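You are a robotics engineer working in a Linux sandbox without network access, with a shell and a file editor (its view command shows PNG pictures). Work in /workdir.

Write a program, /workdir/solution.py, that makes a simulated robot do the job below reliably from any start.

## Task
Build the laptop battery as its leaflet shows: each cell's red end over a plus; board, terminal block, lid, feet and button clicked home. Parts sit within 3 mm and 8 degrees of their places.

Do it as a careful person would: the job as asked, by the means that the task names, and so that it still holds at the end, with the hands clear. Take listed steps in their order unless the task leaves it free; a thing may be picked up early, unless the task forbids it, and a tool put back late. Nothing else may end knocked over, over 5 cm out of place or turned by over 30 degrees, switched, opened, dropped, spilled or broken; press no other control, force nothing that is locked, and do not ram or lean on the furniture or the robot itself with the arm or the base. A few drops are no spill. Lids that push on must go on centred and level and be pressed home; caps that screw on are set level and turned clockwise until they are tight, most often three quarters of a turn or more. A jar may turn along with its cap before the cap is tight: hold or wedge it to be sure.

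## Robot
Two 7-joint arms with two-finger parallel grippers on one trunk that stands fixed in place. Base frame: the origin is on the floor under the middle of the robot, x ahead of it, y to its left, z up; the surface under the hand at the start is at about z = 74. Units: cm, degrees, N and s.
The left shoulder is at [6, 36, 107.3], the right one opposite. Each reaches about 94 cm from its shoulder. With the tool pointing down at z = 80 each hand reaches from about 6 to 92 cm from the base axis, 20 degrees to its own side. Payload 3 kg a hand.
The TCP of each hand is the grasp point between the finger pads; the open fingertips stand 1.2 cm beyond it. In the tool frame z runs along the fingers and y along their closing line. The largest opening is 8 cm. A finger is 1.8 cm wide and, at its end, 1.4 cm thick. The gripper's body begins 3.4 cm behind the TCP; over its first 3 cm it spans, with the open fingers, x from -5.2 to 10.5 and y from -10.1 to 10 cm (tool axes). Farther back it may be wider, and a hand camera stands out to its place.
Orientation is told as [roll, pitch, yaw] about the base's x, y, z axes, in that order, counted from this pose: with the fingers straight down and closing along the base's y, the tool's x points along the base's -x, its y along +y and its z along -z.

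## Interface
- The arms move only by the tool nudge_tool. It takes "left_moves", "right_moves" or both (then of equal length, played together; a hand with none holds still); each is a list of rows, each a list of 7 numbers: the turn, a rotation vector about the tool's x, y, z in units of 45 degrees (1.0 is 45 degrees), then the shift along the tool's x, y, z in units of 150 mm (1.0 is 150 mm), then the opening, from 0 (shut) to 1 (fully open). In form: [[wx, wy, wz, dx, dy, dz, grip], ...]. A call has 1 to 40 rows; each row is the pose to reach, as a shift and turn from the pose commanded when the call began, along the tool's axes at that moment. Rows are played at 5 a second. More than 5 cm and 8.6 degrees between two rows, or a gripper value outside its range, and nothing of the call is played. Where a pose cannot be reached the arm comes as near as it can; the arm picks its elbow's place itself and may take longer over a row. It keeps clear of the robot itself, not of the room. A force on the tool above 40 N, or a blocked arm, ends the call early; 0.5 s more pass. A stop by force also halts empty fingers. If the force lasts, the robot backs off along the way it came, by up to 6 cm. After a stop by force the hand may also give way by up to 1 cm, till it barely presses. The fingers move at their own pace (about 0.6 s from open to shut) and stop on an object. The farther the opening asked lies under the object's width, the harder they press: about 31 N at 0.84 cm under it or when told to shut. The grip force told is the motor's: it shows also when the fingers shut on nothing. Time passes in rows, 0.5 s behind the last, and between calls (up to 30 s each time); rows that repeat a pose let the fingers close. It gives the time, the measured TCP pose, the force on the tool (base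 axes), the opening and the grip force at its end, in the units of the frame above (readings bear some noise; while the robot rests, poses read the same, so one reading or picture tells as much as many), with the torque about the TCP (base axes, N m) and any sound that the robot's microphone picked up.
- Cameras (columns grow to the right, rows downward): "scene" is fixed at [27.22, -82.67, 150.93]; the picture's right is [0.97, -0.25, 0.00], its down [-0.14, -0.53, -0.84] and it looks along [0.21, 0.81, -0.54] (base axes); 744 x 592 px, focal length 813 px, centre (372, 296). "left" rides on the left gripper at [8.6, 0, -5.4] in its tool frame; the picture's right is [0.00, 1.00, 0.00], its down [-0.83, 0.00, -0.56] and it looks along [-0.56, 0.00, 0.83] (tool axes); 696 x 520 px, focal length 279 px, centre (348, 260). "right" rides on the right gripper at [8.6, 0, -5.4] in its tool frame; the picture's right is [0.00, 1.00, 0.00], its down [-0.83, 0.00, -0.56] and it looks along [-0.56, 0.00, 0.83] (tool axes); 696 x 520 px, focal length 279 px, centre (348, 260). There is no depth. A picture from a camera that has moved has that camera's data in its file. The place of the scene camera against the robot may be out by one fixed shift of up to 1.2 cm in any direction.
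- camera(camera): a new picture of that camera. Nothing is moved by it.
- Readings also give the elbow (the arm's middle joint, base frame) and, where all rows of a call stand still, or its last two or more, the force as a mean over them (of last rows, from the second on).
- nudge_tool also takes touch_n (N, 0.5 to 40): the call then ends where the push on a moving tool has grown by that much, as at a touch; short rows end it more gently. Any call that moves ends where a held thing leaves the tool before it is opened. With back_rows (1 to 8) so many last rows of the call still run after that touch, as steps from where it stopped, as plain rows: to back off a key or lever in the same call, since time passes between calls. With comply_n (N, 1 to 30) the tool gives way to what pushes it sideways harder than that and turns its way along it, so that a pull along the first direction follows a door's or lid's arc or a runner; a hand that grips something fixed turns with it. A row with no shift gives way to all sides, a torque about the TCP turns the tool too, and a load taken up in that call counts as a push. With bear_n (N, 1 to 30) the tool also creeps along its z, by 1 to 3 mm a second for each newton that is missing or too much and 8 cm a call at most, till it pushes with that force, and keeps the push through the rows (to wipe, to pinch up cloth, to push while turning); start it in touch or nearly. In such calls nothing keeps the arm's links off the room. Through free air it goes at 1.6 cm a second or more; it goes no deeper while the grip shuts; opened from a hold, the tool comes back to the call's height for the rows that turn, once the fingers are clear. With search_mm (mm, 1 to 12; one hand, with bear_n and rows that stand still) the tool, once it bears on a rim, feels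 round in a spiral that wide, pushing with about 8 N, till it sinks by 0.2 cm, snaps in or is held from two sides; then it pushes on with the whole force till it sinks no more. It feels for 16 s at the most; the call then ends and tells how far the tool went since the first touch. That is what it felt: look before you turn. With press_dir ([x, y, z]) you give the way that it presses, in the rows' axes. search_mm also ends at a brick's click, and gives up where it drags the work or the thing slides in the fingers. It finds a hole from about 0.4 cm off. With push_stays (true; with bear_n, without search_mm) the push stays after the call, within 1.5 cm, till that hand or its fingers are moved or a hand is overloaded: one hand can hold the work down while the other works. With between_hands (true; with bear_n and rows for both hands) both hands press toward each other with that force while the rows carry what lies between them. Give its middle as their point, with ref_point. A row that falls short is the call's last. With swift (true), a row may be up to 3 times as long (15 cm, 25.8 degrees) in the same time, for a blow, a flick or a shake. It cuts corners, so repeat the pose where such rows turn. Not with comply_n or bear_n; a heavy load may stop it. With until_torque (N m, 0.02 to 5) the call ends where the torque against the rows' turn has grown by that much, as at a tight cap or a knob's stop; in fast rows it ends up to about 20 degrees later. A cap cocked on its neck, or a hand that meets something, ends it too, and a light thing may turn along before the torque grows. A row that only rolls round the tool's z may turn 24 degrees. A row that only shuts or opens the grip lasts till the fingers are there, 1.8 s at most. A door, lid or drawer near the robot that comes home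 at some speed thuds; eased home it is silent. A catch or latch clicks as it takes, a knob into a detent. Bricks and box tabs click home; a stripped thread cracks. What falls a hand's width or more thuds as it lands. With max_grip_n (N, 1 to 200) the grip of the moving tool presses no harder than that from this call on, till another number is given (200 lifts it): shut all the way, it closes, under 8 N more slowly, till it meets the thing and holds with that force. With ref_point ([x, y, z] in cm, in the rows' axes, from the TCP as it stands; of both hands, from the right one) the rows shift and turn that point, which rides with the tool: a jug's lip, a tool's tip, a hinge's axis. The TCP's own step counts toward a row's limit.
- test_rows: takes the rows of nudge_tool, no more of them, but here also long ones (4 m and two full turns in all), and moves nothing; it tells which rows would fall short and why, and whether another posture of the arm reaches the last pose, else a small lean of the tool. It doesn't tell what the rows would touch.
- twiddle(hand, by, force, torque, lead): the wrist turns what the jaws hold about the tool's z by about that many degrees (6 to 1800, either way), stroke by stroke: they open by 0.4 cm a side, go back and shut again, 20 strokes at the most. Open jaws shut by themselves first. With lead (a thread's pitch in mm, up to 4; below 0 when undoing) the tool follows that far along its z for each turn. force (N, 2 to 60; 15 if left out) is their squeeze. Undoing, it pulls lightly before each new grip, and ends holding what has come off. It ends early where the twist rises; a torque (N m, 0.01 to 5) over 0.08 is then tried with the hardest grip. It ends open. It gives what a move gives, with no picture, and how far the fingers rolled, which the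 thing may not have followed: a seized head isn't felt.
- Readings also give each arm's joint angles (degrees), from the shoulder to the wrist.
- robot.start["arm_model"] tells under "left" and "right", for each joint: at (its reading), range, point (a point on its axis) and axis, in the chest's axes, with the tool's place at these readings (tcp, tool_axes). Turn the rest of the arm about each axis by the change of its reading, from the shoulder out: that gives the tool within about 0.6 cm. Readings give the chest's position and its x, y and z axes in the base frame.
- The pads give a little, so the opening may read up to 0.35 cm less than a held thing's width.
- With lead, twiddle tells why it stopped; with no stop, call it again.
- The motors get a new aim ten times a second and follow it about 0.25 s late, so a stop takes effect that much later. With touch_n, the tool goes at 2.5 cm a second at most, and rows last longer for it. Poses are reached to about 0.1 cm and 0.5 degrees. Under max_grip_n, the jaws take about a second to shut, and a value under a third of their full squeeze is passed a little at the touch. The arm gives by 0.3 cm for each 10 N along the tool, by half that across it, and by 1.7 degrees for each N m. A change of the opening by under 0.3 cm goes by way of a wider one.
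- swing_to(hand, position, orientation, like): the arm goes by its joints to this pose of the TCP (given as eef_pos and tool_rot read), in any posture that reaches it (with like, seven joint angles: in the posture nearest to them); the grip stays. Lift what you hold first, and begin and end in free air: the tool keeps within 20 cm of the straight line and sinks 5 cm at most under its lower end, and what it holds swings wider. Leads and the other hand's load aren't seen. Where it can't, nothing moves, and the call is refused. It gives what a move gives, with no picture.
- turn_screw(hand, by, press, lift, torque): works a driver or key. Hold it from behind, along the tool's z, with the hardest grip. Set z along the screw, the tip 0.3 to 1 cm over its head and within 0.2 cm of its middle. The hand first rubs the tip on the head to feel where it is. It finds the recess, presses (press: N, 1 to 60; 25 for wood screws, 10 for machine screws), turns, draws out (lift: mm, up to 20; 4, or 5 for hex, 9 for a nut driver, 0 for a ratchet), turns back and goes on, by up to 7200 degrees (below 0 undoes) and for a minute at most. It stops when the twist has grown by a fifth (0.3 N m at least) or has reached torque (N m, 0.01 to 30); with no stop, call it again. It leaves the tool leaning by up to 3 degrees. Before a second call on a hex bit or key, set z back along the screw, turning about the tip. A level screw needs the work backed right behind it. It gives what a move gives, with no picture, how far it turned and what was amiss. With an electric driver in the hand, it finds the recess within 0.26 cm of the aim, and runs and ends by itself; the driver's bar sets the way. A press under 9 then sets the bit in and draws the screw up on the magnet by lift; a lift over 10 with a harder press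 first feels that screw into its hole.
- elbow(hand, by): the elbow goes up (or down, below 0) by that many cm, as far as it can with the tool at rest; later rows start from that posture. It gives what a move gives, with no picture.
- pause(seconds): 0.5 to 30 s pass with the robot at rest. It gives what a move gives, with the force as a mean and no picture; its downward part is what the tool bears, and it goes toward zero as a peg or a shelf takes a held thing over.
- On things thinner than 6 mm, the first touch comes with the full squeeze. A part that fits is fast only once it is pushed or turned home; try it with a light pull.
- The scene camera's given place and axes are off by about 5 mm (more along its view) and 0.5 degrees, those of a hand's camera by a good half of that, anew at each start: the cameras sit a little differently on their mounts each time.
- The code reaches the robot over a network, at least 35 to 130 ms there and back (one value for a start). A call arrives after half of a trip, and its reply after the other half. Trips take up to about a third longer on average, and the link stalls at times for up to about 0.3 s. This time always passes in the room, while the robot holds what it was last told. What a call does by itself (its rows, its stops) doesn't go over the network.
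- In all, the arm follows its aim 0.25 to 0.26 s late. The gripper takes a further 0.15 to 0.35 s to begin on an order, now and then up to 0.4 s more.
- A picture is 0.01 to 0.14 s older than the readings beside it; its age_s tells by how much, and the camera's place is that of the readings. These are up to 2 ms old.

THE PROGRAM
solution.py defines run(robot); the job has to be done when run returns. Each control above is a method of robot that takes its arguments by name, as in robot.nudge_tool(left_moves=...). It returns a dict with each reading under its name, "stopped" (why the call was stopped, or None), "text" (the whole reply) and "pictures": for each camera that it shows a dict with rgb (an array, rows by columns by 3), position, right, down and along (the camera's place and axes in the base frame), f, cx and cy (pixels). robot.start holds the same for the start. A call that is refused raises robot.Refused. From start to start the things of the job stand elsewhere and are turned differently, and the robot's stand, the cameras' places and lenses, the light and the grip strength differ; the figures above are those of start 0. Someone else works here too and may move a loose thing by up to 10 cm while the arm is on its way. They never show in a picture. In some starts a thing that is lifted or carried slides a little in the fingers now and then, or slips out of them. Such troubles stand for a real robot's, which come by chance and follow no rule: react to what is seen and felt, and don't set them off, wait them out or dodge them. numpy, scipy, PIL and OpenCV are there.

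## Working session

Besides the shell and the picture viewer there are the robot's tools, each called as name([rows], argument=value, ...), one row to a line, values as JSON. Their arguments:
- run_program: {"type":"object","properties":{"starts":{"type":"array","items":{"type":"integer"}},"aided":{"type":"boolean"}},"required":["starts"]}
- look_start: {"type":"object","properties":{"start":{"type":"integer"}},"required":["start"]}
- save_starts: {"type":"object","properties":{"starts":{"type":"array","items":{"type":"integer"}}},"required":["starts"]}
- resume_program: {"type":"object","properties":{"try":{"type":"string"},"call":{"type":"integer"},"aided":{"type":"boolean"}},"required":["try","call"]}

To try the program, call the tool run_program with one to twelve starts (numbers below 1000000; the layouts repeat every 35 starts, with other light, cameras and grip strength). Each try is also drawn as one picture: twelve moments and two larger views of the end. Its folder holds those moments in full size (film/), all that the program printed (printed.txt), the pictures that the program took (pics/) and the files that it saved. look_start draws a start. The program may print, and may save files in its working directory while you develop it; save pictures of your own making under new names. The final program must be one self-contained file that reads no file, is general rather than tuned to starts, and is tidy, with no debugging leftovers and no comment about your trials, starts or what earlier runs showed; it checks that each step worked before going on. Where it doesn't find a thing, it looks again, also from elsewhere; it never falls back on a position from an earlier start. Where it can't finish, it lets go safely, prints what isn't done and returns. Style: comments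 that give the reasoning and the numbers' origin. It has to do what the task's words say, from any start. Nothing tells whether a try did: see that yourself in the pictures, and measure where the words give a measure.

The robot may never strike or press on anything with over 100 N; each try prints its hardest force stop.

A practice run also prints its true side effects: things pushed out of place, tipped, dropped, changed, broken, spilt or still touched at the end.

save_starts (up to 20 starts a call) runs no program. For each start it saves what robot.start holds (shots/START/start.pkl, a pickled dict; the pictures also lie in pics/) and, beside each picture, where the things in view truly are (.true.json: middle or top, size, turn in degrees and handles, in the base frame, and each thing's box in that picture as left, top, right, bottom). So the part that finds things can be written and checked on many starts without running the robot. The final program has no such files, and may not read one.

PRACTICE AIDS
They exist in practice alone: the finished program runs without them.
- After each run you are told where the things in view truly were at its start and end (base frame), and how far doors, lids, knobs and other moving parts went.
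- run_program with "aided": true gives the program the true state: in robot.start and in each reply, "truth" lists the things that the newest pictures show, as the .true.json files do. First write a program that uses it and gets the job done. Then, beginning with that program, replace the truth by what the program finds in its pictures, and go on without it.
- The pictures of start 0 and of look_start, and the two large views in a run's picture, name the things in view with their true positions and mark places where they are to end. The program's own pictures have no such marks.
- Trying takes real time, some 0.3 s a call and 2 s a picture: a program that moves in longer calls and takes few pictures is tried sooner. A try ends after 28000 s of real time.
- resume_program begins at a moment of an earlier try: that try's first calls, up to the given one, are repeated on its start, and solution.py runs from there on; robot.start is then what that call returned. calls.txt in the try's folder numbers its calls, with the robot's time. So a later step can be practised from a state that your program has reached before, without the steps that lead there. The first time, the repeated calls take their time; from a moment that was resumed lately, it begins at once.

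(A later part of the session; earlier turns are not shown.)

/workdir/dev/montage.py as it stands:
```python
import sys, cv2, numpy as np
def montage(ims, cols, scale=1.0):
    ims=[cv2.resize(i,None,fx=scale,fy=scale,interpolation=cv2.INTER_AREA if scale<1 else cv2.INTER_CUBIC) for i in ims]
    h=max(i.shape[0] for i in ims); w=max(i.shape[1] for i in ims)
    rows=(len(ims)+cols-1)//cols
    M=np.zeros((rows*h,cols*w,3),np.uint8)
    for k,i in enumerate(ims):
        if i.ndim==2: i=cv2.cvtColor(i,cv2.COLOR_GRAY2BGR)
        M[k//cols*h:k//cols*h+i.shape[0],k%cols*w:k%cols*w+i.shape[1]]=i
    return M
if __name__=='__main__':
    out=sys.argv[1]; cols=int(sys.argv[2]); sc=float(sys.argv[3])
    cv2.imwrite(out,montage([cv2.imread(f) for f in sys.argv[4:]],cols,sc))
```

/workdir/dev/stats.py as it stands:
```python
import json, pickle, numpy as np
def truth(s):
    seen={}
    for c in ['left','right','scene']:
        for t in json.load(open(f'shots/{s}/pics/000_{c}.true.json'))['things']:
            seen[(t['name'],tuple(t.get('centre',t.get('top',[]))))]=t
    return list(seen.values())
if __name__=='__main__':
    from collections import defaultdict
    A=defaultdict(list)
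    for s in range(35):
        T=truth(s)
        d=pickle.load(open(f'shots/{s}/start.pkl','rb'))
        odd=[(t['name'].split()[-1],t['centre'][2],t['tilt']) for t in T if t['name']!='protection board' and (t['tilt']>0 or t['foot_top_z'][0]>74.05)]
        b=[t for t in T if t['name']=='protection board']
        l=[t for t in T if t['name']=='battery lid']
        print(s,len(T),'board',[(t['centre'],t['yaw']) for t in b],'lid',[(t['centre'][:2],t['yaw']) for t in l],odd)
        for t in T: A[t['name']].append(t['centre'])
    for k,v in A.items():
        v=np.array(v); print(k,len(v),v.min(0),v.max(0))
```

```bash
cd /workdir && cat dev/src/40_views.py dev/src/50_tray.py dev/src/60_fitting.py
```

```text
# ---------------------------------------------------------------------------
# Pictures
# ---------------------------------------------------------------------------

OPPONENT = np.array([[0.25, 1, 0], [0.5, -1, -1], [0.25, 0, 1]], np.float32)


def sample(image, pixels):
    """Bilinear values of the image at an array of (column, row) places; 0 outside it."""
    flat = pixels.reshape(-1, 2).astype(np.float32)
    width = 1024  # cv2.remap takes maps of fewer than 32767 rows and columns
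    padded = np.pad(flat, ((0, width - len(flat) % width), (0, 0))).reshape(-1, width, 2)
    values = cv2.remap(image, padded, None, cv2.INTER_LINEAR)
    depth = image.shape[2:]
    return values.reshape(-1, *depth)[:len(flat)].reshape(*pixels.shape[:-1], *depth)


def blur(image, sigma):
    return cv2.GaussianBlur(image, (0, 0), sigma)


def slopes(image):
    """Change per pixel along the columns and along the rows."""
    return (cv2.Sobel(image, cv2.CV_32F, 1, 0, scale=1 / 8),
            cv2.Sobel(image, cv2.CV_32F, 0, 1, scale=1 / 8))


def ramp(value, low, high):
    return np.clip((value - low) / (high - low), 0.0, 1.0)


def peaks(score, radius, least, count):
    """(row, column) of the highest local maxima."""
    score = score.astype(np.float32)
    around = cv2.dilate(score, np.ones((2 * radius + 1,) * 2, np.uint8))
    found = np.argwhere((score >= around) & (score > least))
    return [tuple(at) for at in found[np.argsort(-score[tuple(found.T)])][:count]]


def plane_grid(frame, x, y, pitch):
    """Points of the frame's xy plane: x grows along the columns, y along the rows."""
    xs, ys = np.meshgrid(np.arange(x[0], x[1] + 1e-6, pitch), np.arange(y[0], y[1] + 1e-6, pitch))
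    return carry(frame, np.dstack([xs, ys, np.zeros_like(xs)]))


def camera_pose(picture):
    pose = shift(*picture["position"])
    axes = np.c_[picture["right"], picture["down"], picture["along"]]
    pose[:3, :3] = Rotation.from_matrix(axes).as_matrix()
    return pose


def tones_of(rgb):
    """Log brightness, log(red / green), log(blue / green): a shadow changes only the first."""
    return np.log(rgb + 8) @ OPPONENT


def behind(eye, points, solids):
    """Which of the points one of these boxes hides from the eye."""
    hidden = np.zeros(len(points), bool)
    for middle, half in solids:
        start = carry(inv(middle), eye)
        rays = carry(inv(middle), points) - start + 1e-9
        near, far = (-half - start) / rays, (half - start) / rays
        enters, leaves = np.minimum(near, far).max(1), np.maximum(near, far).min(1)
        hidden |= (enters < leaves) & (enters < 1) & (leaves > 0)
    return hidden


@dataclass
class Camera:
    mount: np.ndarray      # its pose in the tool's frame
    table_tone: float = 0.0


class View:
    """A picture of the hand camera, with the tool's pose and opening when it was taken."""

    def __init__(self, picture, tool, opening, camera):
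        self.rgb = blur(np.array(picture["rgb"], np.float32), 0.6)
        self.focal = picture["f"]
        self.centre = np.array([picture["cx"], picture["cy"]]) - 0.5
        self.tool, self.camera = tool, camera
        self.fingers = finger_boxes(tool, opening)

    @property
    def eye(self):
        return place_of(self.tool @ self.camera.mount)

    def project(self, points):
        local = carry(inv(self.tool @ self.camera.mount), points)
        return local[..., :2] / np.maximum(local[..., 2:], 0.01) * self.focal + self.centre

    @cached_property
    def framed(self):
        mask = np.zeros(self.rgb.shape[:2], np.uint8)
        mask[6:-44, 6:-6] = 1  # the gripper's body can fill the last rows
        return mask

    @cached_property
    def unhidden(self):
        """1 where the hand's own fingers are not in the way."""
        mask = self.framed.copy()
        for solid in self.fingers:
            outline = cv2.convexHull(self.project(corners(solid)).round().astype(np.int32))
            cv2.fillConvexPoly(mask, outline, 0)
        return cv2.erode(mask, np.ones((7, 7), np.uint8))

    def shows(self, points):
        return sample(self.unhidden, self.project(points)) > 0

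    def sees(self, points, screens=()):
        """Like shows, but exact also between the fingers, and with other boxes in the way."""
        return (sample(self.framed, self.project(points)) > 0) & ~behind(
            self.eye, points, [*self.fingers, *screens])

    def rgb_at(self, points):
        return sample(self.rgb, self.project(points))

    def tones_at(self, points):
        return tones_of(self.rgb_at(points)) - self.camera.table_tone


# ---------------------------------------------------------------------------
# Finding the tray by its six red pluses, which also calibrate the camera
# ---------------------------------------------------------------------------

TABLE_ABOUT = 74.0     # given with the task; the calibration refines it


def spot_tray(view):
    """The tray's rough frame, if six red marks in this picture form its pattern."""
    pitch = 0.15
    x, y, _ = view.eye
    grid = plane_grid(shift(x, y, TABLE_ABOUT + PLUSES[0, 2]), (-25, 40), (-40, 40), pitch)
    redness = view.tones_at(grid)[..., 1]
    seen = cv2.erode(view.shows(grid).astype(np.uint8), np.ones((9, 9), np.uint8))
    marks = (blur(redness, 0.25 / pitch) - blur(redness, 0.8 / pitch)) * seen
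    best, best_score = None, 0.04
    for at in peaks(marks, 6, best_score, 80):
        # The kit faces the robot, with the tray's terminal end to the right.
        for yaw in np.arange(-150.0, -30.0, 1.0):
            frame = shift(*grid[at]) @ turn(z=yaw) @ shift(*-PLUSES[2])
            score = sample(marks, (carry(frame, PLUSES) - grid[0, 0])[:, :2] / pitch).min()
            if score > best_score:
                best, best_score = frame, score
    return best


def plus_pixel(view, tray, plus):
    """The pixel at the middle of this plus, or None where it is not in plain view."""
    ray = carry(inv(tray), view.eye) - plus
    if abs(ray[1]) > 0.36 * ray[2]:  # from farther aside, the tray's wall hides an arm of it
        return None
    middle, pitch = plus, 0.04
    for _ in range(3):
        grid = plane_grid(shift(*middle), (-1, 1), (-1, 1), pitch)
        if not view.shows(carry(tray, grid)).all():
            return None
        rgb = sample(view.rgb, view.project(carry(tray, grid))).astype(np.float32)
        redness = (rgb[..., 0] - rgb[..., 1]) / (rgb[..., 0] + rgb[..., 1] + 10)
        ground, top = np.percentile(redness, (40, 95))
        if top - ground < 0.1:
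            return None
        weight = ramp((redness - ground) / (top - ground), 0.3, 0.7)
        middle = (grid * weight[..., None]).sum((0, 1)) / weight.sum()
    whole = 0.55 < weight.sum() * pitch ** 2 < 1.0  # a plus covers 0.75 square cm
    return view.project(carry(tray, middle)) if whole else None


def plus_sightings(views, tray):
    found = [(view, plus, plus_pixel(view, tray, plus)) for view in views for plus in PLUSES]
    return [sighting for sighting in found if sighting[2] is not None]


def calibrate(views, tray):
    """Set the camera's true mount from views at several yaws and pitches; return the tray's frame."""
    camera = views[0].camera
    given = camera.mount

    def unpack(values):
        return nudged(tray, np.r_[values[:3], 0, 0, values[3]]), nudged(given, values[4:])

    def misses(values):
        frame, camera.mount = unpack(values)
        errors = [view.project(carry(frame, plus)) - pixel for view, plus, pixel in sightings]
        return np.r_[np.ravel(errors), 0.3 * values[4:]]  # the mount is near the given one

    values = np.zeros(10)
    for _ in range(3):
        sightings = plus_sightings(views, unpack(values)[0])
        if len(sightings) < 2 * len(views):
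            raise Setback("too few pluses are in view")
        values = least_squares(misses, values, loss="soft_l1", f_scale=0.3, diff_step=None).x
        errors = misses(values)
    if np.median(abs(errors)) > 0.6:
        raise Setback("the views of the pluses disagree")
    return unpack(values)[0]


def table_tone(views, tray):
    """The commonest tone around the tray, by mean shift from its yellower half."""
    points = plane_grid(tray, (-30, 30), (-20, 15), 0.5).reshape(-1, 3)
    tones = np.concatenate([tones_of(view.rgb_at(points))[view.shows(points)] for view in views])
    tone = np.median(tones[tones[:, 2] < np.median(tones[:, 2])], axis=0)
    for _ in range(5):
        tone = tones[norm((tones - tone)[:, 1:], axis=1) < 0.04].mean(0)
    return tone


# ---------------------------------------------------------------------------
# Fitting a thing's edges to one or more views
# ---------------------------------------------------------------------------

FAINT = 0.02           # change per pixel that half counts as an edge: five times the grain
TAP = 0.5              # pixels between the samples across an edge
DOTS_PER_CLUE = 5.0    # neighbouring dots err alike, so this many count as one measurement


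@dataclass(eq=False)
class Part:
    kind: Kind
    pose: np.ndarray
    support: float = 0.0   # share of its edges that the views show
    tint: float = 0.0      # how well its colour agrees

    @property
    def place(self):
        return place_of(self.pose)

    @property
    def solid(self):
        return self.pose, self.kind.half

    @property
    def kernel(self):
        """A box that no other thing can share."""
        return self.pose, 0.3 * self.kind.half

    @property
    def score(self):
        return self.support * ramp(self.tint, 0.05, 0.45)


def outline_in(view, kind, pose, screens):
    """The dots that this view sees: place, direction along and across the edge, weight, whether
    on the silhouette (there `across` points outward). All in the thing's own frame."""
    points, along, faces, line = kind.dots
    rays = unit(carry(inv(pose), view.eye) - points)
    facing = np.einsum("nfi,ni->nf", faces, rays) > 0
    rim = facing[:, 0] != facing[:, 1]
    shown = rim | (line & facing.all(1))
    shown[shown] = view.sees(carry(pose, points[shown]), screens)
    across = np.cross(along, rays)
    across *= np.where((across * faces.sum(1)).sum(1) < 0, -1, 1)[:, None]
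    return points[shown], along[shown], unit(across[shown]), norm(across[shown], axis=1), rim[shown]


def edge_evidence(view, kind, pose, screens, taps):
    """For each dot: how edge-like the picture is at these pixel offsets across it, how those
    offsets change with the pose, the offset of its middle tap, and its weight."""
    points, along, across, weight, rim = outline_in(view, kind, pose, screens)
    moved = view.project(carry(pose, points + 0.01 * across)) - view.project(carry(pose, points))
    pixel = 0.01 / norm(moved, axis=1, keepdims=True)
    # Staggering the taps lets their rounding average out over the dots.
    stagger = (np.arange(len(points)) * 0.618 % 1 - 0.5) * TAP
    line = points[:, None] + (stagger[:, None] + taps)[..., None] * (across * pixel)[:, None]
    one, other = (view.rgb_at(carry(pose, line + side * (along * pixel)[:, None])) for side in (-1, 1))
    rgb = (one + other) / 2
    level = rgb.mean(-1) + 8
    step = norm(np.gradient(rgb, TAP, axis=1) @ OPPONENT, axis=-1)
    askew = norm((one - other) / 2 @ OPPONENT, axis=-1)
    evidence = np.maximum(step ** 2 - 3 * askew ** 2, 0) / (step ** 2 + (FAINT * level) ** 2)
    evidence *= (step > np.roll(step, 1, 1)) & (step >= np.roll(step, -1, 1))
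    # On the silhouette, the thing's tint has to lie on the inner side.
    like = kind.likeness(tones_of(rgb) - view.camera.table_tone)
    inner, outer = np.roll(like, 3, 1), np.roll(like, -4, 1)
    evidence[rim] *= (0.3 + 0.7 * ramp(inner - 0.5 * outer, 0.0, 0.4))[rim]
    evidence[:, :4] = evidence[:, -4:] = 0
    slope = np.c_[across, np.radians(np.cross(points, across))] / pixel
    return evidence, slope, stagger, weight


def fit(kind, guess, views, slack, screens=(), reaches=(12, 8, 5)):
    """The part near this pose whose edges agree best with the views.

    `slack` is how far off the guess may be: a matrix that turns six standard normal numbers into
    a change of pose. Many such changes slide towards the nearest edges, and the best one wins;
    each round looks for edges within its reach, in pixels.
    """
    random = np.random.default_rng(0)
    best, support = np.zeros(6), 0.0
    for reach in reaches:
        pose = nudged(guess, slack @ best)
        taps = np.arange(-reach, reach + TAP / 2, TAP)
        found = [edge_evidence(view, kind, pose, screens, taps) for view in views]
        evidence, slope, stagger, weight = (np.concatenate(column) for column in zip(*found))
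        if weight.sum() < 12:
            return Part(kind, pose)
        slope = slope @ slack
        tries = best + random.normal(size=(2 + (reach - 5) * 12, 6)) * (reach - 5) / (reaches[0] - 4)
        tries[0] = best

        def at(table):
            index = np.rint(((tries - best) @ slope.T - stagger + reach) / TAP).astype(int)
            return table[np.arange(len(table)), np.clip(index, 0, len(taps) - 1)]

        for width in (reach / 6, 0.8):
            near = np.exp(-0.5 * ((taps[:, None] - taps) / width) ** 2)
            mass = evidence @ near + 1e-6
            pull = (evidence * taps) @ near / mass + (stagger + slope @ best)[:, None]
            for _ in range(5):
                trust = at(mass / (mass + 0.2)) * weight / (DOTS_PER_CLUE * (width / 2) ** 2)
                normal = (trust[:, None] * slope.T) @ slope + np.eye(6)
                tries = np.linalg.solve(normal, ((trust * at(pull)) @ slope)[..., None])[..., 0]
        agreement = np.minimum(at(mass), 1) @ weight
        winner = np.argmax(agreement / DOTS_PER_CLUE - (tries ** 2).sum(1) / 2)
        best, support = tries[winner], agreement[winner] / weight.sum()
    pose = nudged(guess, slack @ best)
    return Part(kind, pose, support, np.mean(kind.likeness(tones_on(views, pose, kind.core, screens))))


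def tones_on(views, pose, points, screens=()):
    """The tones in which the views see these points of a thing (the table's, if none does)."""
    points = carry(pose, points)
    tones = np.concatenate([view.tones_at(points)[view.sees(points, screens)] for view in views])
    return tones if len(tones) else np.zeros((1, 3))


def lying_slack(kind, pose, aside, up, lean, yaw):
    """Slack for a thing at rest, given along and about the level and upright axes."""
    slack = np.kron(np.eye(2), pose[:3, :3].T) * [aside, aside, up, lean, lean, yaw]
    if kind.axis is not None:
        slack[3 + kind.axis] = 0
    return slack
```

```bash
cd /workdir && cat dev/src/65_search.py dev/src/70_bench.py; cat dev/load.py
```

```text
# ---------------------------------------------------------------------------
# Searching the table
# ---------------------------------------------------------------------------

class Chart:
    """A level plane as several views show it together; each point mostly from right above."""

    def __init__(self, views, frame, x, y, pitch):
        self.origin, self.pitch = frame @ shift(x[0], y[0]), pitch
        grid = plane_grid(frame, x, y, pitch)
        self.xs = x[0] + pitch * np.arange(grid.shape[1])
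        self.ys = y[0] + pitch * np.arange(grid.shape[0])
        total = np.zeros((*grid.shape[:2], 6), np.float32)
        for view in views:
            tones = view.tones_at(grid).astype(np.float32)
            dx, dy = slopes(tones - 0.7 * blur(tones, 3))  # which takes out soft shadows
            power = (dx ** 2 + dy ** 2).sum(-1)
            power += 0.5 * blur(power, 3) + (FAINT / 2) ** 2
            # Twice an edge's angle, so that dark to light counts the same as light to dark.
            grain = [(dx ** 2 - dy ** 2).sum(-1) / power, 2 * (dx * dy).sum(-1) / power]
            distance = norm(grid - view.eye, axis=-1)
            weight = view.shows(grid) * ((view.eye[2] - grid[..., 2]) / distance) ** 10 / distance
            total += np.dstack([tones, *grain, np.ones_like(power)]) * weight[..., None]
        mean = total / (total[..., 5:] + 1e-12)
        self.tones, self.seen = mean[..., :3], total[..., 5] > 1e-5
        self.grain = blur(mean[..., 3:5], 0.8)

    def places(self, pixels):
        return carry(self.origin, np.c_[np.asarray(pixels) * self.pitch, np.zeros(len(pixels))])


def top_outline(kind, posture):
    """The outline seen from above, as four sides: its height, points and outward normals."""
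    x, y, z = abs(posture[:3, :3]) @ kind.half
    if kind.axis is not None and abs(posture[2, kind.axis]) > 0.5:
        return 2 * z, circle(x).reshape(4, 8, 2), circle(1.0).reshape(4, 8, 2)
    share = np.linspace(0.1, 0.9, 8)[:, None]
    sides = sides_of(rectangle((-x, x), (-y, y)), 0)
    points = np.array([a + (b - a) * share for a, b, _ in sides])
    normals = np.array([[out] * len(share) for _, _, out in sides])
    return 2 * z if kind.axis is None else z, points[..., :2], normals[..., :2]


def outline_matches(chart, kind, posture, allowed, count):
    """(place, yaw) where the chart shows this outline with the kind's tint in it, the best first."""
    _, outline, normals = top_outline(kind, posture)
    like = (kind.likeness(chart.tones) * chart.seen).astype(np.float32)
    # A plate may stand on the white cell rest, so it has to stand out by brightness instead.
    standing_out = 3 * chart.tones[..., 0] if kind is PLATE else like
    busy = blur(norm(chart.grain, axis=-1), 6) > (0.12 if max(kind.size) < 10 else 0.0)
    spots = np.argwhere((busy & (blur(like, 1.5) > 0.12))[::2, ::2])[:, ::-1] * 2
    spots = spots[allowed(chart.places(spots))]
    best, best_yaw = np.zeros((2, *like.shape), np.float32)

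    def around(image, points, yaw):
        offsets = np.float32(points @ turn(z=yaw)[:2, :2].T / chart.pitch)
        return sample(image, np.float32(spots)[:, None, None] + offsets)

    # One step of the yaw moves the outline's ends by 2.5 pixels.
    for yaw in np.arange(0.0, 180.0, min(15.0, np.degrees(2.5 * chart.pitch / max(kind.half)))):
        doubled = 2 * (np.arctan2(normals[..., 1], normals[..., 0]) + np.radians(yaw))
        wanted = np.float32(np.dstack([np.cos(doubled), np.sin(doubled)]))
        sides = np.einsum("nsij,sij->ns", around(chart.grain, outline, yaw), wanted) / 8
        inner, outer = 0.7 * outline[:, 1::5], (outline + 3.5 * chart.pitch * normals)[:, 1::5]
        contrast = around(standing_out, inner, yaw) - around(standing_out, outer, yaw)
        sides += 0.4 * np.clip(contrast, -0.7, 0.7).mean(2)
        tinted = ramp(around(like, inner, yaw).mean((1, 2)), 0.05, 0.5)
        score = (sides.mean(1) + sides.min(1)) / 2 * tinted
        better = score > best[spots[:, 1], spots[:, 0]]
        at = spots[better, 1], spots[better, 0]
        best[at], best_yaw[at] = score[better], yaw
    return [(chart.places([at[::-1]])[0], best_yaw[at]) for at in peaks(best, 4, 0.08, count)]


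def nearest_views(views, place, count=5):
    showing = [view for view in views if view.shows(place[None])[0]]
    return sorted(showing, key=lambda view: norm((view.eye - place) * [1, 1, 0.5]))[:count]


def right_way_round(kind, pose, views, screens=()):
    """Of the poses with this same outline, the one whose marks lie where the views see them."""
    def tone(twin, points):
        return np.mean(tones_on(views, pose @ twin, np.array(points), screens), axis=0)

    if kind is CELL:
        return pose @ max(HALF_TURNS, key=lambda twin: tone(twin, [(2.2, 0, 0), (2.8, 0, 0)])[1])
    if kind is LID:  # the white label reaches farther towards the window
        label_end = [(x, y, LID_TOP) for x in (4.0, 4.7, 5.4) for y in (-1.5, 0, 1.5)]
        return pose @ max(HALF_TURNS, key=lambda twin: tone(twin, label_end)[0])
    return pose


class Sweep:
    """Some views of one area of the table, which is given by its spans in the frame."""

    def __init__(self, views, frame, x, y):
        self.views, self.frame, self.spans = views, frame, (x, y)
        self.charts = {}

    def chart(self, height, pitch):
        key = round(height * 2) / 2, pitch
        if key not in self.charts:
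            self.charts[key] = Chart(self.views, self.frame @ shift(z=key[0]), *self.spans, pitch)
        return self.charts[key]

    def guesses(self, kind, posture, floor, allowed, count):
        """Rough poses at which such a thing may rest on a floor this high above the table."""
        pitch = 0.25 if max(kind.size) > 10 else 0.1
        chart = self.chart(floor + top_outline(kind, posture)[0], pitch)
        height = self.frame[2, 3] + floor + kind.extent(posture)
        return [shift(*place[:2], height) @ turn(z=yaw_of(self.frame) + yaw) @ posture
                for place, yaw in outline_matches(chart, kind, posture, allowed, count)]


# ---------------------------------------------------------------------------
# The bench: what stands where
# ---------------------------------------------------------------------------

SURE = 0.47            # true things score 0.5 and more, look-alikes up to 0.43
LIKELY = 0.33          # enough to go and look from close by


def first_line(places, strength, start):
    """Middle of the first long straight line beyond start, counted from the jig outward."""
    beyond = (places / start > 1) & (strength > 0.25)
    if not beyond.any():
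        raise Setback("an edge of the table is not in view")
    close = beyond & (abs(places) < abs(places[beyond]).min() + 2.5)
    return np.average(places[close], weights=strength[close])


def table_edges(chart):
    """The table's left (at the wall), right and near edge; the jig is screwed on square to them."""
    across = np.percentile(chart.grain[abs(chart.ys) < 20, :, 0], 30, axis=0)
    along = np.percentile(-chart.grain[:, abs(chart.xs) < 24, 0], 30, axis=1)
    return (first_line(chart.xs, across, -17), first_line(chart.xs, across, 17),
            first_line(chart.ys, along, -6))


def find_leaflet(chart, frame, views):
    """The leaflet, by its foot line: white behind it, and table before it and beside its ends."""
    whiteness = blur(np.clip(chart.tones[..., 2], 0, 0.08), 1.5)
    inside = np.c_[np.linspace(-1, 1, 15) * (LEAFLET.half[0] - 1), np.full(15, 0.7)]
    outside = np.r_[inside[1:-1] * [1, -1], inside[[0, -1]] * [1.1, 1]]
    feet = plane_grid(inv(chart.origin) @ frame, (-25, 25), (8, 30), 0.4)[..., :2].reshape(-1, 1, 2)

    def contrast(yaw):
        white, table = (sample(whiteness, (feet + points @ turn(z=yaw)[:2, :2].T) / chart.pitch)
                        for points in (inside, outside))
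        return (white - table).mean(1)

    yaw = max(range(-25, 26), key=lambda yaw: contrast(yaw).max())
    foot = chart.origin @ shift(*feet[contrast(yaw).argmax(), 0], 0.5) @ turn(z=yaw)
    guess = foot @ LEAFLET.postures[0] @ shift(y=LEAFLET.half[1])
    leaflet = fit(LEAFLET, guess, views, lying_slack(LEAFLET, guess, 0.6, 0.1, 0.7, 1.0))
    if leaflet.support < SURE:
        raise Setback("the leaflet is not in view")
    return leaflet


def within(places, solids, margin=0.0):
    """Which places lie, seen from above, inside one of these level boxes."""
    inside = np.zeros(len(places), bool)
    for middle, half in solids:
        level = np.c_[places[:, :2], np.full(len(places), middle[2, 3])]
        inside |= (abs(carry(inv(middle), level)) < half + margin).all(1)
    return inside


class Bench:
    def __init__(self, views, tray):
        self.frame = tray
        self.hosts = {TRAY: tray}  # the tray has some play in its jig; the lid joins it later
        chart = Chart(views, tray, (-55, 45), (-35, 34), 0.25)
        self.left, self.right, self.near = table_edges(chart)
        leaflet = find_leaflet(chart, tray, views).pose
        x, y, z = LEAFLET.half
        foot = shift(*carry(leaflet, (0, -y, 0))) @ turn(z=yaw_of(leaflet))
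        self.under_leaflet = box(foot, (-x, x), (0, 30), (-1, 1))
        self.tall = [box(tray, (self.left - 20, self.left), (-90, 90), (-50, 120)),
                     box(leaflet, (-x, x), (-y, y), (-12, z))]
        self.table = box(tray, (self.left, 90), (self.near, 90), (-4, 0))
        self.jig = box(tray, (-15.6, 15.6), (-4.6, 4.6), (0, 0.8))
        self.shell = box(tray, (-13.6, 13.7), (-2.9, 2.9), (0, TRAY_RIM))
        clamps = [box(tray, (side * 12.1, side * 14.5), (-3.7, 3.7), (0, 1.7)) for side in (-1, 1)]
        next_kit = box(tray, (self.right + 6, 90), (self.near, 90), (0, 3))
        self.fixtures = [self.jig, self.shell, *clamps, next_kit]
        self.trivets = []          # low things that parts may stand on
        self.slots = []            # poses in which the stand holds a board
        self.slot_walls = []
        self.loose, self.built = [], {}

    def seat_pose(self, seat):
        return self.hosts[seat.host] @ shift(*seat.place)

    def height(self, place):
        return place[2] - self.frame[2, 3]

    def things(self, but=()):
        """Boxes of all that stands on the table."""
        parts = [*self.loose, *self.built.values()]
        return self.fixtures + [part.solid for part in parts if part not in but]

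    def screens(self, but=None):
        """What can hide a part that sits in the tray or in the stand."""
        return [self.shell, *self.slot_walls,
                *((part.pose, 0.9 * part.kind.half) for part in self.built.values() if part is not but)]

    def sweep(self, views, around=None, radius=0.0):
        x, y = (self.left, self.right + 8), (self.near - 1, 32)
        if around is not None:
            u, v, _ = carry(inv(self.frame), around)
            x, y = (u - radius, u + radius), (v - radius, v + radius)
        return Sweep(views, self.frame, x, y)

    def on_table(self, places):
        u, v, _ = carry(inv(self.frame), places).T
        return ((self.left + 0.7 < u) & (u < self.right + 6) & (v > self.near)
                & ~within(places, [self.under_leaflet, self.jig]))

    def find_fixtures(self, sweep):
        """The cell rest with its pegs, and the stand with its five slots."""
        for kind, top in ((REST, 0.65), (STAND, 0.5)):
            found = [fit(kind, guess, sweep.views, lying_slack(kind, guess, 0.3, 0, 0, 1))
                     for guess in sweep.guesses(kind, UPRIGHT, 0.0, self.on_table, 4)]
            best = max(found, key=lambda part: part.score, default=None)
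            if best is None or best.score < LIKELY:
                continue
            (x, y, z), base = kind.half, best.pose @ shift(z=-kind.half[2])
            self.trivets.append(box(base, (-x, x), (-y, y), (0, top)))
            if kind is STAND:
                middles = [base @ shift(along) for along in (-8, -4, 0, 4, 8)]
                self.slots = [middle @ shift(z=top + BOARD.half[2]) for middle in middles]
                self.slot_walls = [box(middle, (-0.5, 0.5), (-2.8, 2.8), (0, 1.2)) for middle in middles]
        self.fixtures += self.trivets + self.slot_walls

    def refit(self, kind, guess, views):
        """The part at rest near this pose: level on the table, unless something props it up."""
        screens = self.screens()
        guess = right_way_round(kind, guess, views, screens)
        lean = 2.0 if kind is LID else 6.0
        level = levelled(guess)
        level[2, 3] = self.frame[2, 3] + kind.extent(level)
        flat = fit(kind, level, views, lying_slack(kind, level, 0.3, 0.02, 0.1, lean / 2), screens)
        props = self.fixtures + [part.solid for part in self.loose if norm(part.place - flat.place) > 1]
        if gaps([flat.solid], props).min() > 0.5:
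            return flat
        propped = fit(kind, guess, views, lying_slack(kind, guess, 0.3, 0.3, lean, lean / 2), screens)
        has_room = gaps([flat.solid], self.fixtures).min() > -0.25
        return flat if has_room and flat.support > propped.support - 0.06 else propped

    def candidates(self, kind, sweep, count, fallen):
        """Fitted parts of this kind, the likeliest first; `fallen` also tries unusual rests."""
        floors = [(0.0, self.on_table), (0.5, lambda places: within(places, self.trivets, 2.0))]
        if fallen:
            floors += [(height, lambda places: within(places, [self.jig], 1.0))
                       for height in (0.8, 1.4, 2.0, 2.6, 3.2)]
        guesses = list(self.slots) if kind is BOARD else []
        for posture in kind.postures if fallen or kind is PLATE else kind.postures[:1]:
            for floor, allowed in floors:
                guesses += sweep.guesses(kind, posture, floor, allowed, 4 + 3 * count)
        found = []
        for guess in guesses:
            views = nearest_views(sweep.views, place_of(guess))
            if views:
                found.append(self.refit(kind, guess, views))
        return sorted(found, key=lambda part: -part.score)

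    def take_stock(self, kind, sweep, fallen=False, least=LIKELY):
        """Add parts of this kind that are not accounted for yet; return those added."""
        known = [*self.loose, *self.built.values()]
        missing = sum(seat.kind is kind for seat in SEATS) - sum(part.kind is kind for part in known)
        added = []
        for part in self.candidates(kind, sweep, missing, fallen) if missing > 0 else ():
            taken = [self.table, *(other.solid for other in known + added)]
            if len(added) < missing and part.score > least and gaps([part.kernel], taken).min() > 0:
                added.append(part)
        self.loose += added
        return added


import glob, json, sys, os, pickle, time
sys.path.insert(0,'/workdir/dev')
from montage import montage
from stats import truth
for _f in sorted(glob.glob('/workdir/dev/src/*.py')): exec(compile(open(_f).read(),_f,'exec'))
def load(run,which=None):
    cal=np.load(run+'/cal.npz'); meta=[json.loads(l) for l in open(run+'/views.jsonl')]
    meta=[m for m in meta if m['cam']=='left']
    files=sorted((f for f in glob.glob(run+'/pics/*_left.png') if not f.endswith('/000_left.png')),key=lambda f:int(os.path.basename(f).split('_')[0]))
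    V=[]; cam=Camera(cal['mount'])
    for k,(f,m) in enumerate(zip(files,meta)):
        if which is not None and k not in which: continue
        p=json.load(open(f[:-3]+'json')); p['rgb']=cv2.imread(f)[...,::-1]
        r,pi,y=m['rot']; tool=shift(*m['pos'])@turn(z=y)@turn(y=pi)@turn(x=r)@FINGERS_DOWN
        v=View(p,tool,m['w'],cam); v.raw=np.ascontiguousarray(p['rgb'][...,::-1]); v.truth=m['truth']; v.k=k; V.append(v)
    cam.table_tone=cal['tone'] if 'tone' in cal else table_tone(V[:6],cal['tray'])
    return cal['tray'],V
def start_of(run): return int(run.split('start')[-1])
SURVEYS=sorted(glob.glob('/workdir/runs/009_*')+glob.glob('/workdir/runs/010_*'),key=start_of)

KINDS={'cell':CELL,'plate':PLATE,'board':BOARD,'block':BLOCK,'lid':LID,'foot':FOOT,'button':BUTTON}
def true_pose(t):
    k=KINDS[t['name'].split()[-1]]; P=shift(*t['centre'])@turn(z=t['yaw'])
    if k is LID: P=P@shift(z=-0.25)
    return k,P
def overlay(v,kind,pose,r=None,size=200,gam=0.7,others=()):
    c=v.project(place_of(pose)); r=r or max(25,1.25*abs(v.project(corners((pose,kind.half)))-c).max()); sc=size/2/r
    M=np.array([[sc,0,size/2-sc*c[0]],[0,sc,size/2-sc*c[1]]])
    im=cv2.warpAffine(v.raw,M,(size,size),flags=cv2.INTER_CUBIC); im=(255*(im/255.)**gam).astype(np.uint8)
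    for P,col in [(o,(255,255,0)) for o in others]+[(pose,(255,0,255))]:
        for q in v.project(carry(P,outline_in(v,kind,P,())[0])):
            q=(M@np.r_[q,1]).round().astype(int)
            if 0<=q.min() and q.max()<size: im[q[1],q[0]]=col
    return im
def old_shots(r):
    S=pickle.load(open(f'runs/{r}_start0/shots.pkl','rb')); tray,V=load('runs/009_start0',range(6)); out=[]
    for p in S:
        m=p['reading']; r_,pi,y=m['left_tool_rot']; tool=shift(*m['left_eef_pos'])@turn(z=y)@turn(y=pi)@turn(x=r_)@FINGERS_DOWN
        v=View(p,tool,m['left_width'],V[0].camera); v.raw=np.ascontiguousarray(p['rgb'][...,::-1]); v.tag=p['tag']; v.truth=p['reply'].get('truth'); out.append(v)
    return tray,out
```

```bash
cd /workdir && grep -v '^  \. ' runs/011_start0/log.txt | cut -c1-230 | head -170
```

```text
     truth battery foot [53.2 -5.2 74.5] uvz [ 25.74 -10.5    0.54] yaw 62.0 tilt 0 tool [-4.76 -1.79 15.66] held 
     truth protection board [51.2 15.5 75.4] uvz [  5.04 -12.51   1.44] yaw -90.0 tilt 0 tool [-2.39  2.08 15.36] held 
     truth battery cell [69.2 47.3 75.3] uvz [-26.76   5.48   1.34] yaw -73.0 tilt 14 tool [-5.37  0.23 14.79] held 
STOCK [('lid', np.float64(0.8)), ('cell', np.float64(0.74)), ('cell', np.float64(0.74)), ('cell', np.float64(0.73)), ('cell', np.float64(0.72)), ('cell', np.float64(0.71)), ('cell', np.float64(0.71)), ('terminal block', np.float64
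PLAN contact plate True 0.07 [ 7.543e+01  3.734e+01  7.620e+01  6.000e-02 -0.000e+00  0.000e+00
 -1.317e+01] 0.48
     truth contact plate [75.4 37.3 74.9] uvz [-16.77  11.69   0.94] yaw -103.0 tilt 0 tool [-0.12 -0.03  5.23] held 
     truth contact plate [63.7 33.5 80. ] uvz [-1.296e+01 -1.000e-02  6.040e+00] yaw -90.0 tilt 2 tool [-0.05 -0.04  1.26] held [-0.05  0.    1.35]
HELD contact plate [-0.    0.01  0.07 -0.1  -1.03 -0.  ] 0.48
HOST [-0.01 -0.    0.01  0.    0.    0.  ] 0.81
LOWERED contact plate 0.77 drop 0.0
PRESSED 0.05 []
     truth contact plate [63.8 33.5 76. ] uvz [-12.96   0.09   2.04] yaw -90.0 tilt 0 tool [ 0.07 -0.01  4.17] held 
SEATED contact plate [-0.01  0.19  0.25  0.98  0.66 -0.2 ] 0.59 0.93 []
PLAN contact plate True 0.14 [ 5.425e+01  8.470e+00  7.617e+01  3.000e-02 -3.000e-02  0.000e+00
 -2.542e+01] 0.48
     truth contact plate [54.3  8.5 74.9] uvz [12.04 -9.41  0.94] yaw -115.0 tilt 0 tool [-0.14  0.08  5.31] held 
     truth contact plate [63.7 26.3 79.9] uvz [-5.76 -0.01  5.94] yaw -90.0 tilt 1 tool [-0.03 -0.06  1.28] held [0.01 0.   1.31]
HELD contact plate [-0.04  0.02  0.09 -0.01 -0.74 -0.24] 0.48
HOST [0.02 0.02 0.01 0.   0.   0.  ] 0.77
LOWERED contact plate 0.76 drop 0.0
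PRESSED 0.06 []
     truth contact plate [63.6 26.3 76. ] uvz [-5.76 -0.11  2.04] yaw -90.0 tilt 0 tool [0.03 0.13 4.14] held 
SEATED contact plate [-0.04  0.24  0.17  2.36  0.06  0.07] 0.51 0.92 []
PLAN contact plate True 0.24 [ 5.591e+01  3.708e+01  7.617e+01  1.000e-02 -2.000e-02  0.000e+00
  4.395e+01] 0.48
     truth contact plate [55.9 37.1 74.9] uvz [-16.56  -7.81   0.94] yaw -46.0 tilt 0 tool [0.   0.02 5.36] held 
     truth contact plate [63.8 19.2 80. ] uvz [1.34 0.09 6.04] yaw -90.0 tilt 0 tool [-0.03  0.06  1.22] held [-0.    0.    1.32]
HELD contact plate [-0.08  0.02  0.12  0.01  1.97 -0.18] 0.53
HOST [ 0.05 -0.08  0.    0.    0.    0.07] 0.75
LOWERED contact plate 0.17 drop 0.03
     truth contact plate [63.7 19.1 76. ] uvz [ 1.44 -0.01  2.04] yaw -90.0 tilt 0 tool [-0.18  0.02  4.2 ] held 
SEATED contact plate [ 0.01 -0.22  0.23 -1.17 -0.09 -0.  ] 0.58 0.93 []
PLAN contact plate True 0.35 [ 4.345e+01  2.403e+01  7.618e+01  1.000e-02  4.000e-02 -0.000e+00
  6.245e+01] 0.48
     truth contact plate [43.4 24.  74.9] uvz [ -3.46 -20.31   0.94] yaw 152.0 tilt 0 tool [-0.03  0.04  5.22] held 
     truth contact plate [63.7 12.  80. ] uvz [ 8.54 -0.01  6.04] yaw 90.0 tilt 1 tool [-0.03  0.01  1.16] held [0.01 0.   1.24]
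HELD contact plate [-0.01  0.02  0.03  0.04 -0.09 -0.05] 0.48
HOST [-0.02  0.    0.01  0.    0.   -0.15] 0.8
LOWERED contact plate 0.01 drop 0.0
     truth contact plate [63.7 12.  76. ] uvz [ 8.54 -0.01  2.04] yaw 90.0 tilt 0 tool [-0.01  0.03  4.13] held 
SEATED contact plate [-0.12 -0.22  0.23 -0.87  1.29  0.09] 0.7 0.96 []
PLAN cell True 0.25 [ 7.908e+01  4.662e+01  7.571e+01 -0.000e+00 -1.000e-02  0.000e+00
 -1.381e+01] 1.8
     truth battery cell [79.1 46.6 74.9] uvz [-26.07  15.38   0.94] yaw -14.0 tilt 0 tool [ 0.   -0.03  5.21] held 
     truth battery cell [65.3 29.7 79.9] uvz [-9.16  1.59  5.94] yaw -90.0 tilt 0 tool [-0.1   0.01  0.76] held [0.02 0.   0.81]
HELD cell [-0.08  0.01  0.1  -0.02 -1.11 -0.06] 0.7
HOST [-0.11  0.01 -0.01  0.    0.    0.04] 0.7
LOWERED cell 0.54 drop 0.53
     truth battery cell [65.4 29.9 76. ] uvz [-9.36  1.69  2.04] yaw -90.0 tilt 0 tool [0.06 0.05 4.23] held 
SEATED cell [ 0.21 -0.02 -0.03  0.   -0.51  0.01] 0.75 0.95 []
PLAN cell True 0.09 [ 6.925e+01  4.736e+01  7.609e+01  9.000e-02  3.000e-02 -0.000e+00
 -7.310e+01] 1.8
     truth battery cell [69.2 47.3 75.3] uvz [-26.76   5.48   1.34] yaw -73.0 tilt 14 tool [-0.19 -0.03  4.89] held 
     truth battery cell [62.  29.9 80. ] uvz [-9.36 -1.71  6.04] yaw -90.0 tilt 12 tool [ 0.06 -0.02  0.81] held [0.05 0.   0.9 ]
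HELD cell [-0.13  0.    0.17 -0.01 -1.41  0.16] 0.72
HOST [ 0.05  0.06 -0.    0.    0.    0.01] 0.62
LOWERED cell 0.55 drop 0.51
     truth battery cell [62.2 29.8 76. ] uvz [-9.26 -1.51  2.04] yaw -90.0 tilt 2 tool [0.15 0.15 4.19] held 
SEATED cell [-0.11  0.1   0.3   0.    1.19 -0.08] 0.75 0.94 []
PLAN cell True 0.5 [ 4.333e+01  3.476e+01  7.573e+01  5.000e-02  3.000e-02 -0.000e+00
 -5.662e+01] 1.8
     truth battery cell [43.3 34.8 74.9] uvz [-14.26 -20.41   0.94] yaw 123.0 tilt 0 tool [-0.03 -0.08  5.23] held 
     truth battery cell [65.4 22.9 79.9] uvz [-2.36  1.69  5.94] yaw -90.0 tilt 1 tool [-0.06  0.01  0.89] held [-0.02  0.    0.92]
HELD cell [-0.07 -0.01  0.05  0.03 -0.32  0.25] 0.61
HOST [ 0.07  0.06 -0.    0.    0.    0.06] 0.77
LOWERED cell 0.4 drop 0.36
     truth battery cell [65.5 22.8 76. ] uvz [-2.26  1.79  2.04] yaw -90.0 tilt 0 tool [-0.05 -0.07  4.16] held 
SEATED cell [ 0.14  0.    0.25  0.   -1.7   0.52] 0.61 0.89 []
PLAN cell True 0.5 [ 4.786e+01  4.359e+01  7.570e+01  4.000e-02 -1.000e-02  0.000e+00
  7.665e+01] 1.8
     truth battery cell [47.9 43.6 74.9] uvz [-23.06 -15.81   0.94] yaw 77.0 tilt 0 tool [ 0.07 -0.12  5.37] held 
     truth battery cell [62.1 22.8 79.8] uvz [-2.26 -1.61  5.84] yaw -90.0 tilt 1 tool [-0.09 -0.01  0.83] held [-0.05  0.    0.85]
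HELD cell [-0.19 -0.    0.1  -0.   -0.46 -0.08] 0.7
HOST [ 0.04 -0.01  0.    0.    0.   -0.11] 0.8
LOWERED cell 0.52 drop 0.49
     truth battery cell [62.1 22.6 76. ] uvz [-2.06 -1.61  2.04] yaw -90.0 tilt 0 tool [ 0.12 -0.04  4.24] held 
SEATED cell [-0.03  0.06  0.17  0.    0.59  0.06] 0.68 0.96 []
PLAN cell False 15.25 [ 67.16  38.16  75.65 -22.84  10.17   0.    65.99] 6.5
     truth battery cell [67.1 38.  74.9] uvz [-17.46   3.39   0.94] yaw -34.0 tilt 0 tool [-2.21  0.1   5.13] held 
     truth battery cell [45.7 -3.5 79.9] uvz [ 24.04 -18.     5.94] yaw 136.0 tilt 2 tool [-0.19  0.05  0.69] held [-0.24  0.    0.7 ]
HELD cell [-0.   -0.01 -0.05 -0.02 -0.66 -0.05] 0.22
SETDOWN [ -0.02  -0.08   0.01  -0.     0.   -10.  ] 0.79
PLAN cell True 0.65 [  45.78   -3.57   75.72   -0.     -0.      0.   -224.04] 1.8
     truth battery cell [45.8 -3.6 74.9] uvz [ 24.14 -17.9    0.94] yaw 136.0 tilt 0 tool [-0.    0.02  5.29] held 
     truth battery cell [65.5 15.4 79.8] uvz [5.14 1.79 5.84] yaw -90.0 tilt 1 tool [-0.15  0.    0.85] held [-0.07  0.    0.84]
HELD cell [-0.09  0.01  0.09 -0.03 -1.08 -0.16] 0.73
HOST [-0.06  0.   -0.    0.    0.   -0.08] 0.69
LOWERED cell 0.51 drop 0.5
     truth battery cell [65.4 15.4 76. ] uvz [5.14 1.69 2.04] yaw -90.0 tilt 0 tool [-0.11 -0.05  4.14] held 
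SEATED cell [ 0.11 -0.07  0.03 -0.   -0.01  0.05] 0.69 0.94 []
PLAN cell False 16.92 [  83.86   53.54   75.82   25.33  -21.12    0.   -129.83] 1.8
     truth battery cell [84.  53.7 74.9] uvz [-33.17  20.28   0.94] yaw -155.0 tilt 0 tool [-2.92  0.11  4.81] held 
     truth battery cell [45.6 -3.4 79.8] uvz [ 23.94 -18.1    5.84] yaw -154.0 tilt 1 tool [-0.27  0.03  0.91] held [-0.32  0.    0.92]
HELD cell [-0.17  0.02 -0.04 -0.38 -0.17  0.46] 0.67
SETDOWN [ 0.02  0.01 -0.03  0.    0.02  0.08] 0.79
PLAN cell True 0.18 [ 4.5710e+01 -3.6800e+00  7.5750e+01  1.0000e-02 -2.0000e-02  0.0000e+00
 -1.5458e+02] 1.8
     truth battery cell [45.7 -3.7 74.9] uvz [ 24.24 -18.     0.94] yaw -155.0 tilt 0 tool [-0.03  0.03  5.33] held 
     truth battery cell [62.1 15.5 79.9] uvz [ 5.04 -1.61  5.94] yaw -90.0 tilt 0 tool [ 0.06 -0.06  0.88] held [0.1  0.   0.81]
HELD cell [-0.11  0.    0.07 -0.01 -1.01 -0.01] 0.73
HOST [ 0.    0.01  0.    0.    0.   -0.07] 0.67
LOWERED cell 0.52 drop 0.51
     truth battery cell [62.1 15.4 76. ] uvz [ 5.14 -1.61  2.04] yaw -90.0 tilt 2 tool [0.17 0.03 4.27] held 
SEATED cell [-0.06  0.06  0.23  0.    1.39  0.28] 0.8 0.93 []
PLAN board True 0.0 [ 5.116e+01  1.549e+01  7.670e+01 -5.700e-01  7.000e-02  0.000e+00
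 -8.994e+01] 4.4
     truth protection board [51.2 15.5 75.4] uvz [  5.04 -12.51   1.44] yaw -90.0 tilt 0 tool [0.11 0.1  4.72] held 
     truth contact plate [63.7 11.9 76. ] uvz [ 8.64 -0.01  2.04] yaw 90.0 tilt 0 tool [ 1.82 -0.11  5.38] held [-0.04  0.    1.45]
     truth protection board [63.8 10.1 80. ] uvz [10.44  0.09  6.04] yaw -90.0 tilt 0 tool [-0.   -0.03  1.39] held [-0.04  0.    1.45]
HELD board [ 0.09  0.01  0.08 -0.04 -2.99 -0.02] 0.47
HOST [ 0.05 -0.04 -0.01  0.    0.    0.29] 0.74
LOWERED board 0.01 drop 0.0
PRESSED -0.13 ['snap']
     truth contact plate [63.7 11.9 76. ] uvz [ 8.64 -0.01  2.04] yaw 90.0 tilt 0 tool [ 1.9  -0.01  2.68] held 
     truth protection board [63.7 10.1 76. ] uvz [ 1.044e+01 -1.000e-02  2.040e+00] yaw -90.0 tilt 0 tool [ 0.11 -0.01  2.78] held 
SEATED board [-0.06 -0.09  0.06  0.1  -1.23 -0.09] 0.85 0.52 ['snap']
PLAN terminal block True 0.34 [ 4.6600e+01  4.9400e+00  7.6460e+01  2.0000e-02  1.0000e-02 -0.0000e+00
 -1.5156e+02] 3.6
     truth terminal block [46.6  4.9 75.2] uvz [ 15.64 -17.1    1.24] yaw -151.0 tilt 0 tool [-0.03  0.11  5.04] held 
     truth protection board [63.7 10.1 76. ] uvz [ 1.044e+01 -1.000e-02  2.040e+00] yaw -90.0 tilt 0 tool [ 2.1  -0.06  5.58] held [-0.02  0.    1.42]
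     truth terminal block [63.7  8.  80.3] uvz [ 1.254e+01 -1.000e-02  6.340e+00] yaw -90.0 tilt 0 tool [-0.02 -0.04  1.29] held [-0.02  0.    1.42]
HELD terminal block [-0.09  0.01  0.08 -0.09  2.53  0.02] 0.7
HOST [-0.01 -0.05 -0.01  0.    0.   -0.09] 0.69
LOWERED terminal block 0.43 drop 0.0
PRESSED 0.07 ['snap']
     truth protection board [63.7 10.1 76. ] uvz [ 1.044e+01 -1.000e-02  2.040e+00] yaw -90.0 tilt 0 tool [ 2.06 -0.08  4.22] held 
     truth terminal block [63.7  8.  76.3] uvz [ 1.254e+01 -1.000e-02  2.340e+00] yaw -90.0 tilt 0 tool [-0.03 -0.08  3.87] held 
SEATED terminal block [ 0.04 -0.04  0.02  0.15 -1.1   0.36] 0.64 0.93 ['snap']
PLAN lid True 0.01 [ 76.67  17.39  75.5    0.12  -0.11   0.   -88.58] 5.8
     truth battery lid [76.7 17.4 74.9] uvz [ 3.13 12.99  0.94] yaw -89.0 tilt 0 tool [ 0.01 -0.13  5.26] held 
     truth battery cell [62.1 22.5 76. ] uvz [-1.96 -1.61  2.04] yaw -90.0 tilt 0 tool [ 1.98 -1.6   4.57] held [-0.01  0.    0.88]
     truth contact plate [63.8 19.1 76. ] uvz [1.44 0.09 2.04] yaw -88.0 tilt 0 tool [-1.42  0.1   4.57] held [-0.01  0.    0.88]
     truth battery lid [63.7 20.5 80. ] uvz [ 0.04 -0.01  6.04] yaw -90.0 tilt 0 tool [-0.01  0.01  0.57] held [-0.01  0.    0.88]
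HELD lid [ 0.02  0.01 -0.01  0.06  0.13 -0.04] 0.81
HOST [ 0.  0.  0.  0.  0. -0.] 0.0
LOWERED lid 0.17 drop 0.0
PRESSED 0.04 ['snap']
     truth battery cell [62.1 22.5 76. ] uvz [-1.96 -1.61  2.04] yaw -90.0 tilt 0 tool [ 1.94 -1.63  2.85] held 
     truth contact plate [63.7 19.1 76. ] uvz [ 1.44 -0.01  2.04] yaw -88.0 tilt 0 tool [-1.46 -0.02  2.85] held 
     truth battery lid [63.7 20.4 76.9] uvz [ 0.14 -0.01  2.94] yaw -90.0 tilt 0 tool [-0.16 -0.02  1.95] held 
SEATED lid [-0.03  0.03  0.07  0.21 -0.   -0.1 ] 0.9 0.87 ['snap']
PLAN foot True 0.04 [ 5.324e+01 -5.140e+00  7.548e+01 -1.000e-02  0.000e+00  0.000e+00
 -9.002e+01] 1.6
     truth battery foot [53.2 -5.2 74.5] uvz [ 25.74 -10.5    0.54] yaw 62.0 tilt 0 tool [0.04 0.03 5.76] held 
     truth battery cell [65.4 29.9 76. ] uvz [-9.36  1.69  2.04] yaw -90.0 tilt 7 tool [-1.88  1.34  4.4 ] held [-0.02  0.    0.97]
     truth battery cell [62.1 29.8 76. ] uvz [-9.26 -1.61  2.04] yaw -90.0 tilt 1 tool [-1.1  -1.86  4.41] held [-0.02  0.    0.97]
     truth contact plate [63.8 33.5 76. ] uvz [-12.96   0.09   2.04] yaw -89.0 tilt 0 tool [2.02 0.76 4.4 ] held [-0.02  0.    0.97]
     truth battery foot [63.6 31.4 79.6] uvz [-10.86  -0.11   5.64] yaw 77.0 tilt 5 tool [ 0.04 -0.01  0.8 ] held [-0.02  0.    0.97]
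HELD foot [-0.01 -0.    0.01 -0.12  1.04  0.  ] 0.44
HOST [ 0.01  0.05  0.01  0.    0.   -0.01] 0.64
LOWERED foot 0.04 drop 0.0
PRESSED -0.14 ['snap']
PRINT foot: the hand did not arrive (out of reach)
PLAN foot True 0.21 [ 7.038e+01  2.167e+01  7.547e+01 -0.000e+00 -1.000e-02  0.000e+00
 -1.502e+01] 1.6
     truth battery foot [70.4 21.7 74.5] uvz [-1.16  6.69  0.54] yaw -115.0 tilt 0 tool [-0.1   0.15  5.77] held 
     truth battery cell [65.4 29.9 76. ] uvz [-9.36  1.69  2.04] yaw -90.0 tilt 4 tool [-2.1  -0.3   4.48] held [0.03 0.   1.08]
     truth battery cell [62.1 29.8 76. ] uvz [-9.26 -1.61  2.04] yaw -90.0 tilt 1 tool [ 0.71 -2.03  4.46] held [0.03 0.   1.08]
     truth contact plate [63.7 33.5 76. ] uvz [-1.296e+01 -1.000e-02  2.040e+00] yaw -89.0 tilt 0 tool [1.16 1.98 4.44] held [0.03 0.   1.08]
     truth battery foot [63.7 31.2 79.5] uvz [-1.066e+01 -1.000e-02  5.540e+00] yaw -130.0 tilt 1 tool [-0.01 -0.03  0.96] held [0.03 0.   1.08]
     truth battery foot [63.7 31.3 77.8] uvz [-1.076e+01 -1.000e-02  3.840e+00] yaw 78.0 tilt 0 tool [0.05 0.06 2.66] held [0.03 0.   1.08]
HELD foot [ 0.03  0.    0.01 -0.04  0.38  0.  ] 0.44
HOST [-0.01 -0.02  0.05  0.    0.   -0.04] 0.69
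LOWERED foot 0.96 drop 0.0
PRESSED 0.93 []
     truth battery cell [65.4 29.9 76. ] uvz [-9.36  1.69  2.04] yaw -90.0 tilt 0 tool [-2.49 -0.1   3.85] held 
     truth battery cell [62.  29.8 76. ] uvz [-9.26 -1.71  2.04] yaw -90.0 tilt 1 tool [ 0.4  -1.9   3.85] held 
     truth contact plate [63.7 33.5 76. ] uvz [-1.296e+01 -1.000e-02  2.040e+00] yaw -89.0 tilt 0 tool [0.79 2.16 3.86] held 
     truth battery foot [63.6 31.2 78.8] uvz [-10.66  -0.11   4.84] yaw -132.0 tilt 0 tool [-0.28  0.12  1.05] held 
```

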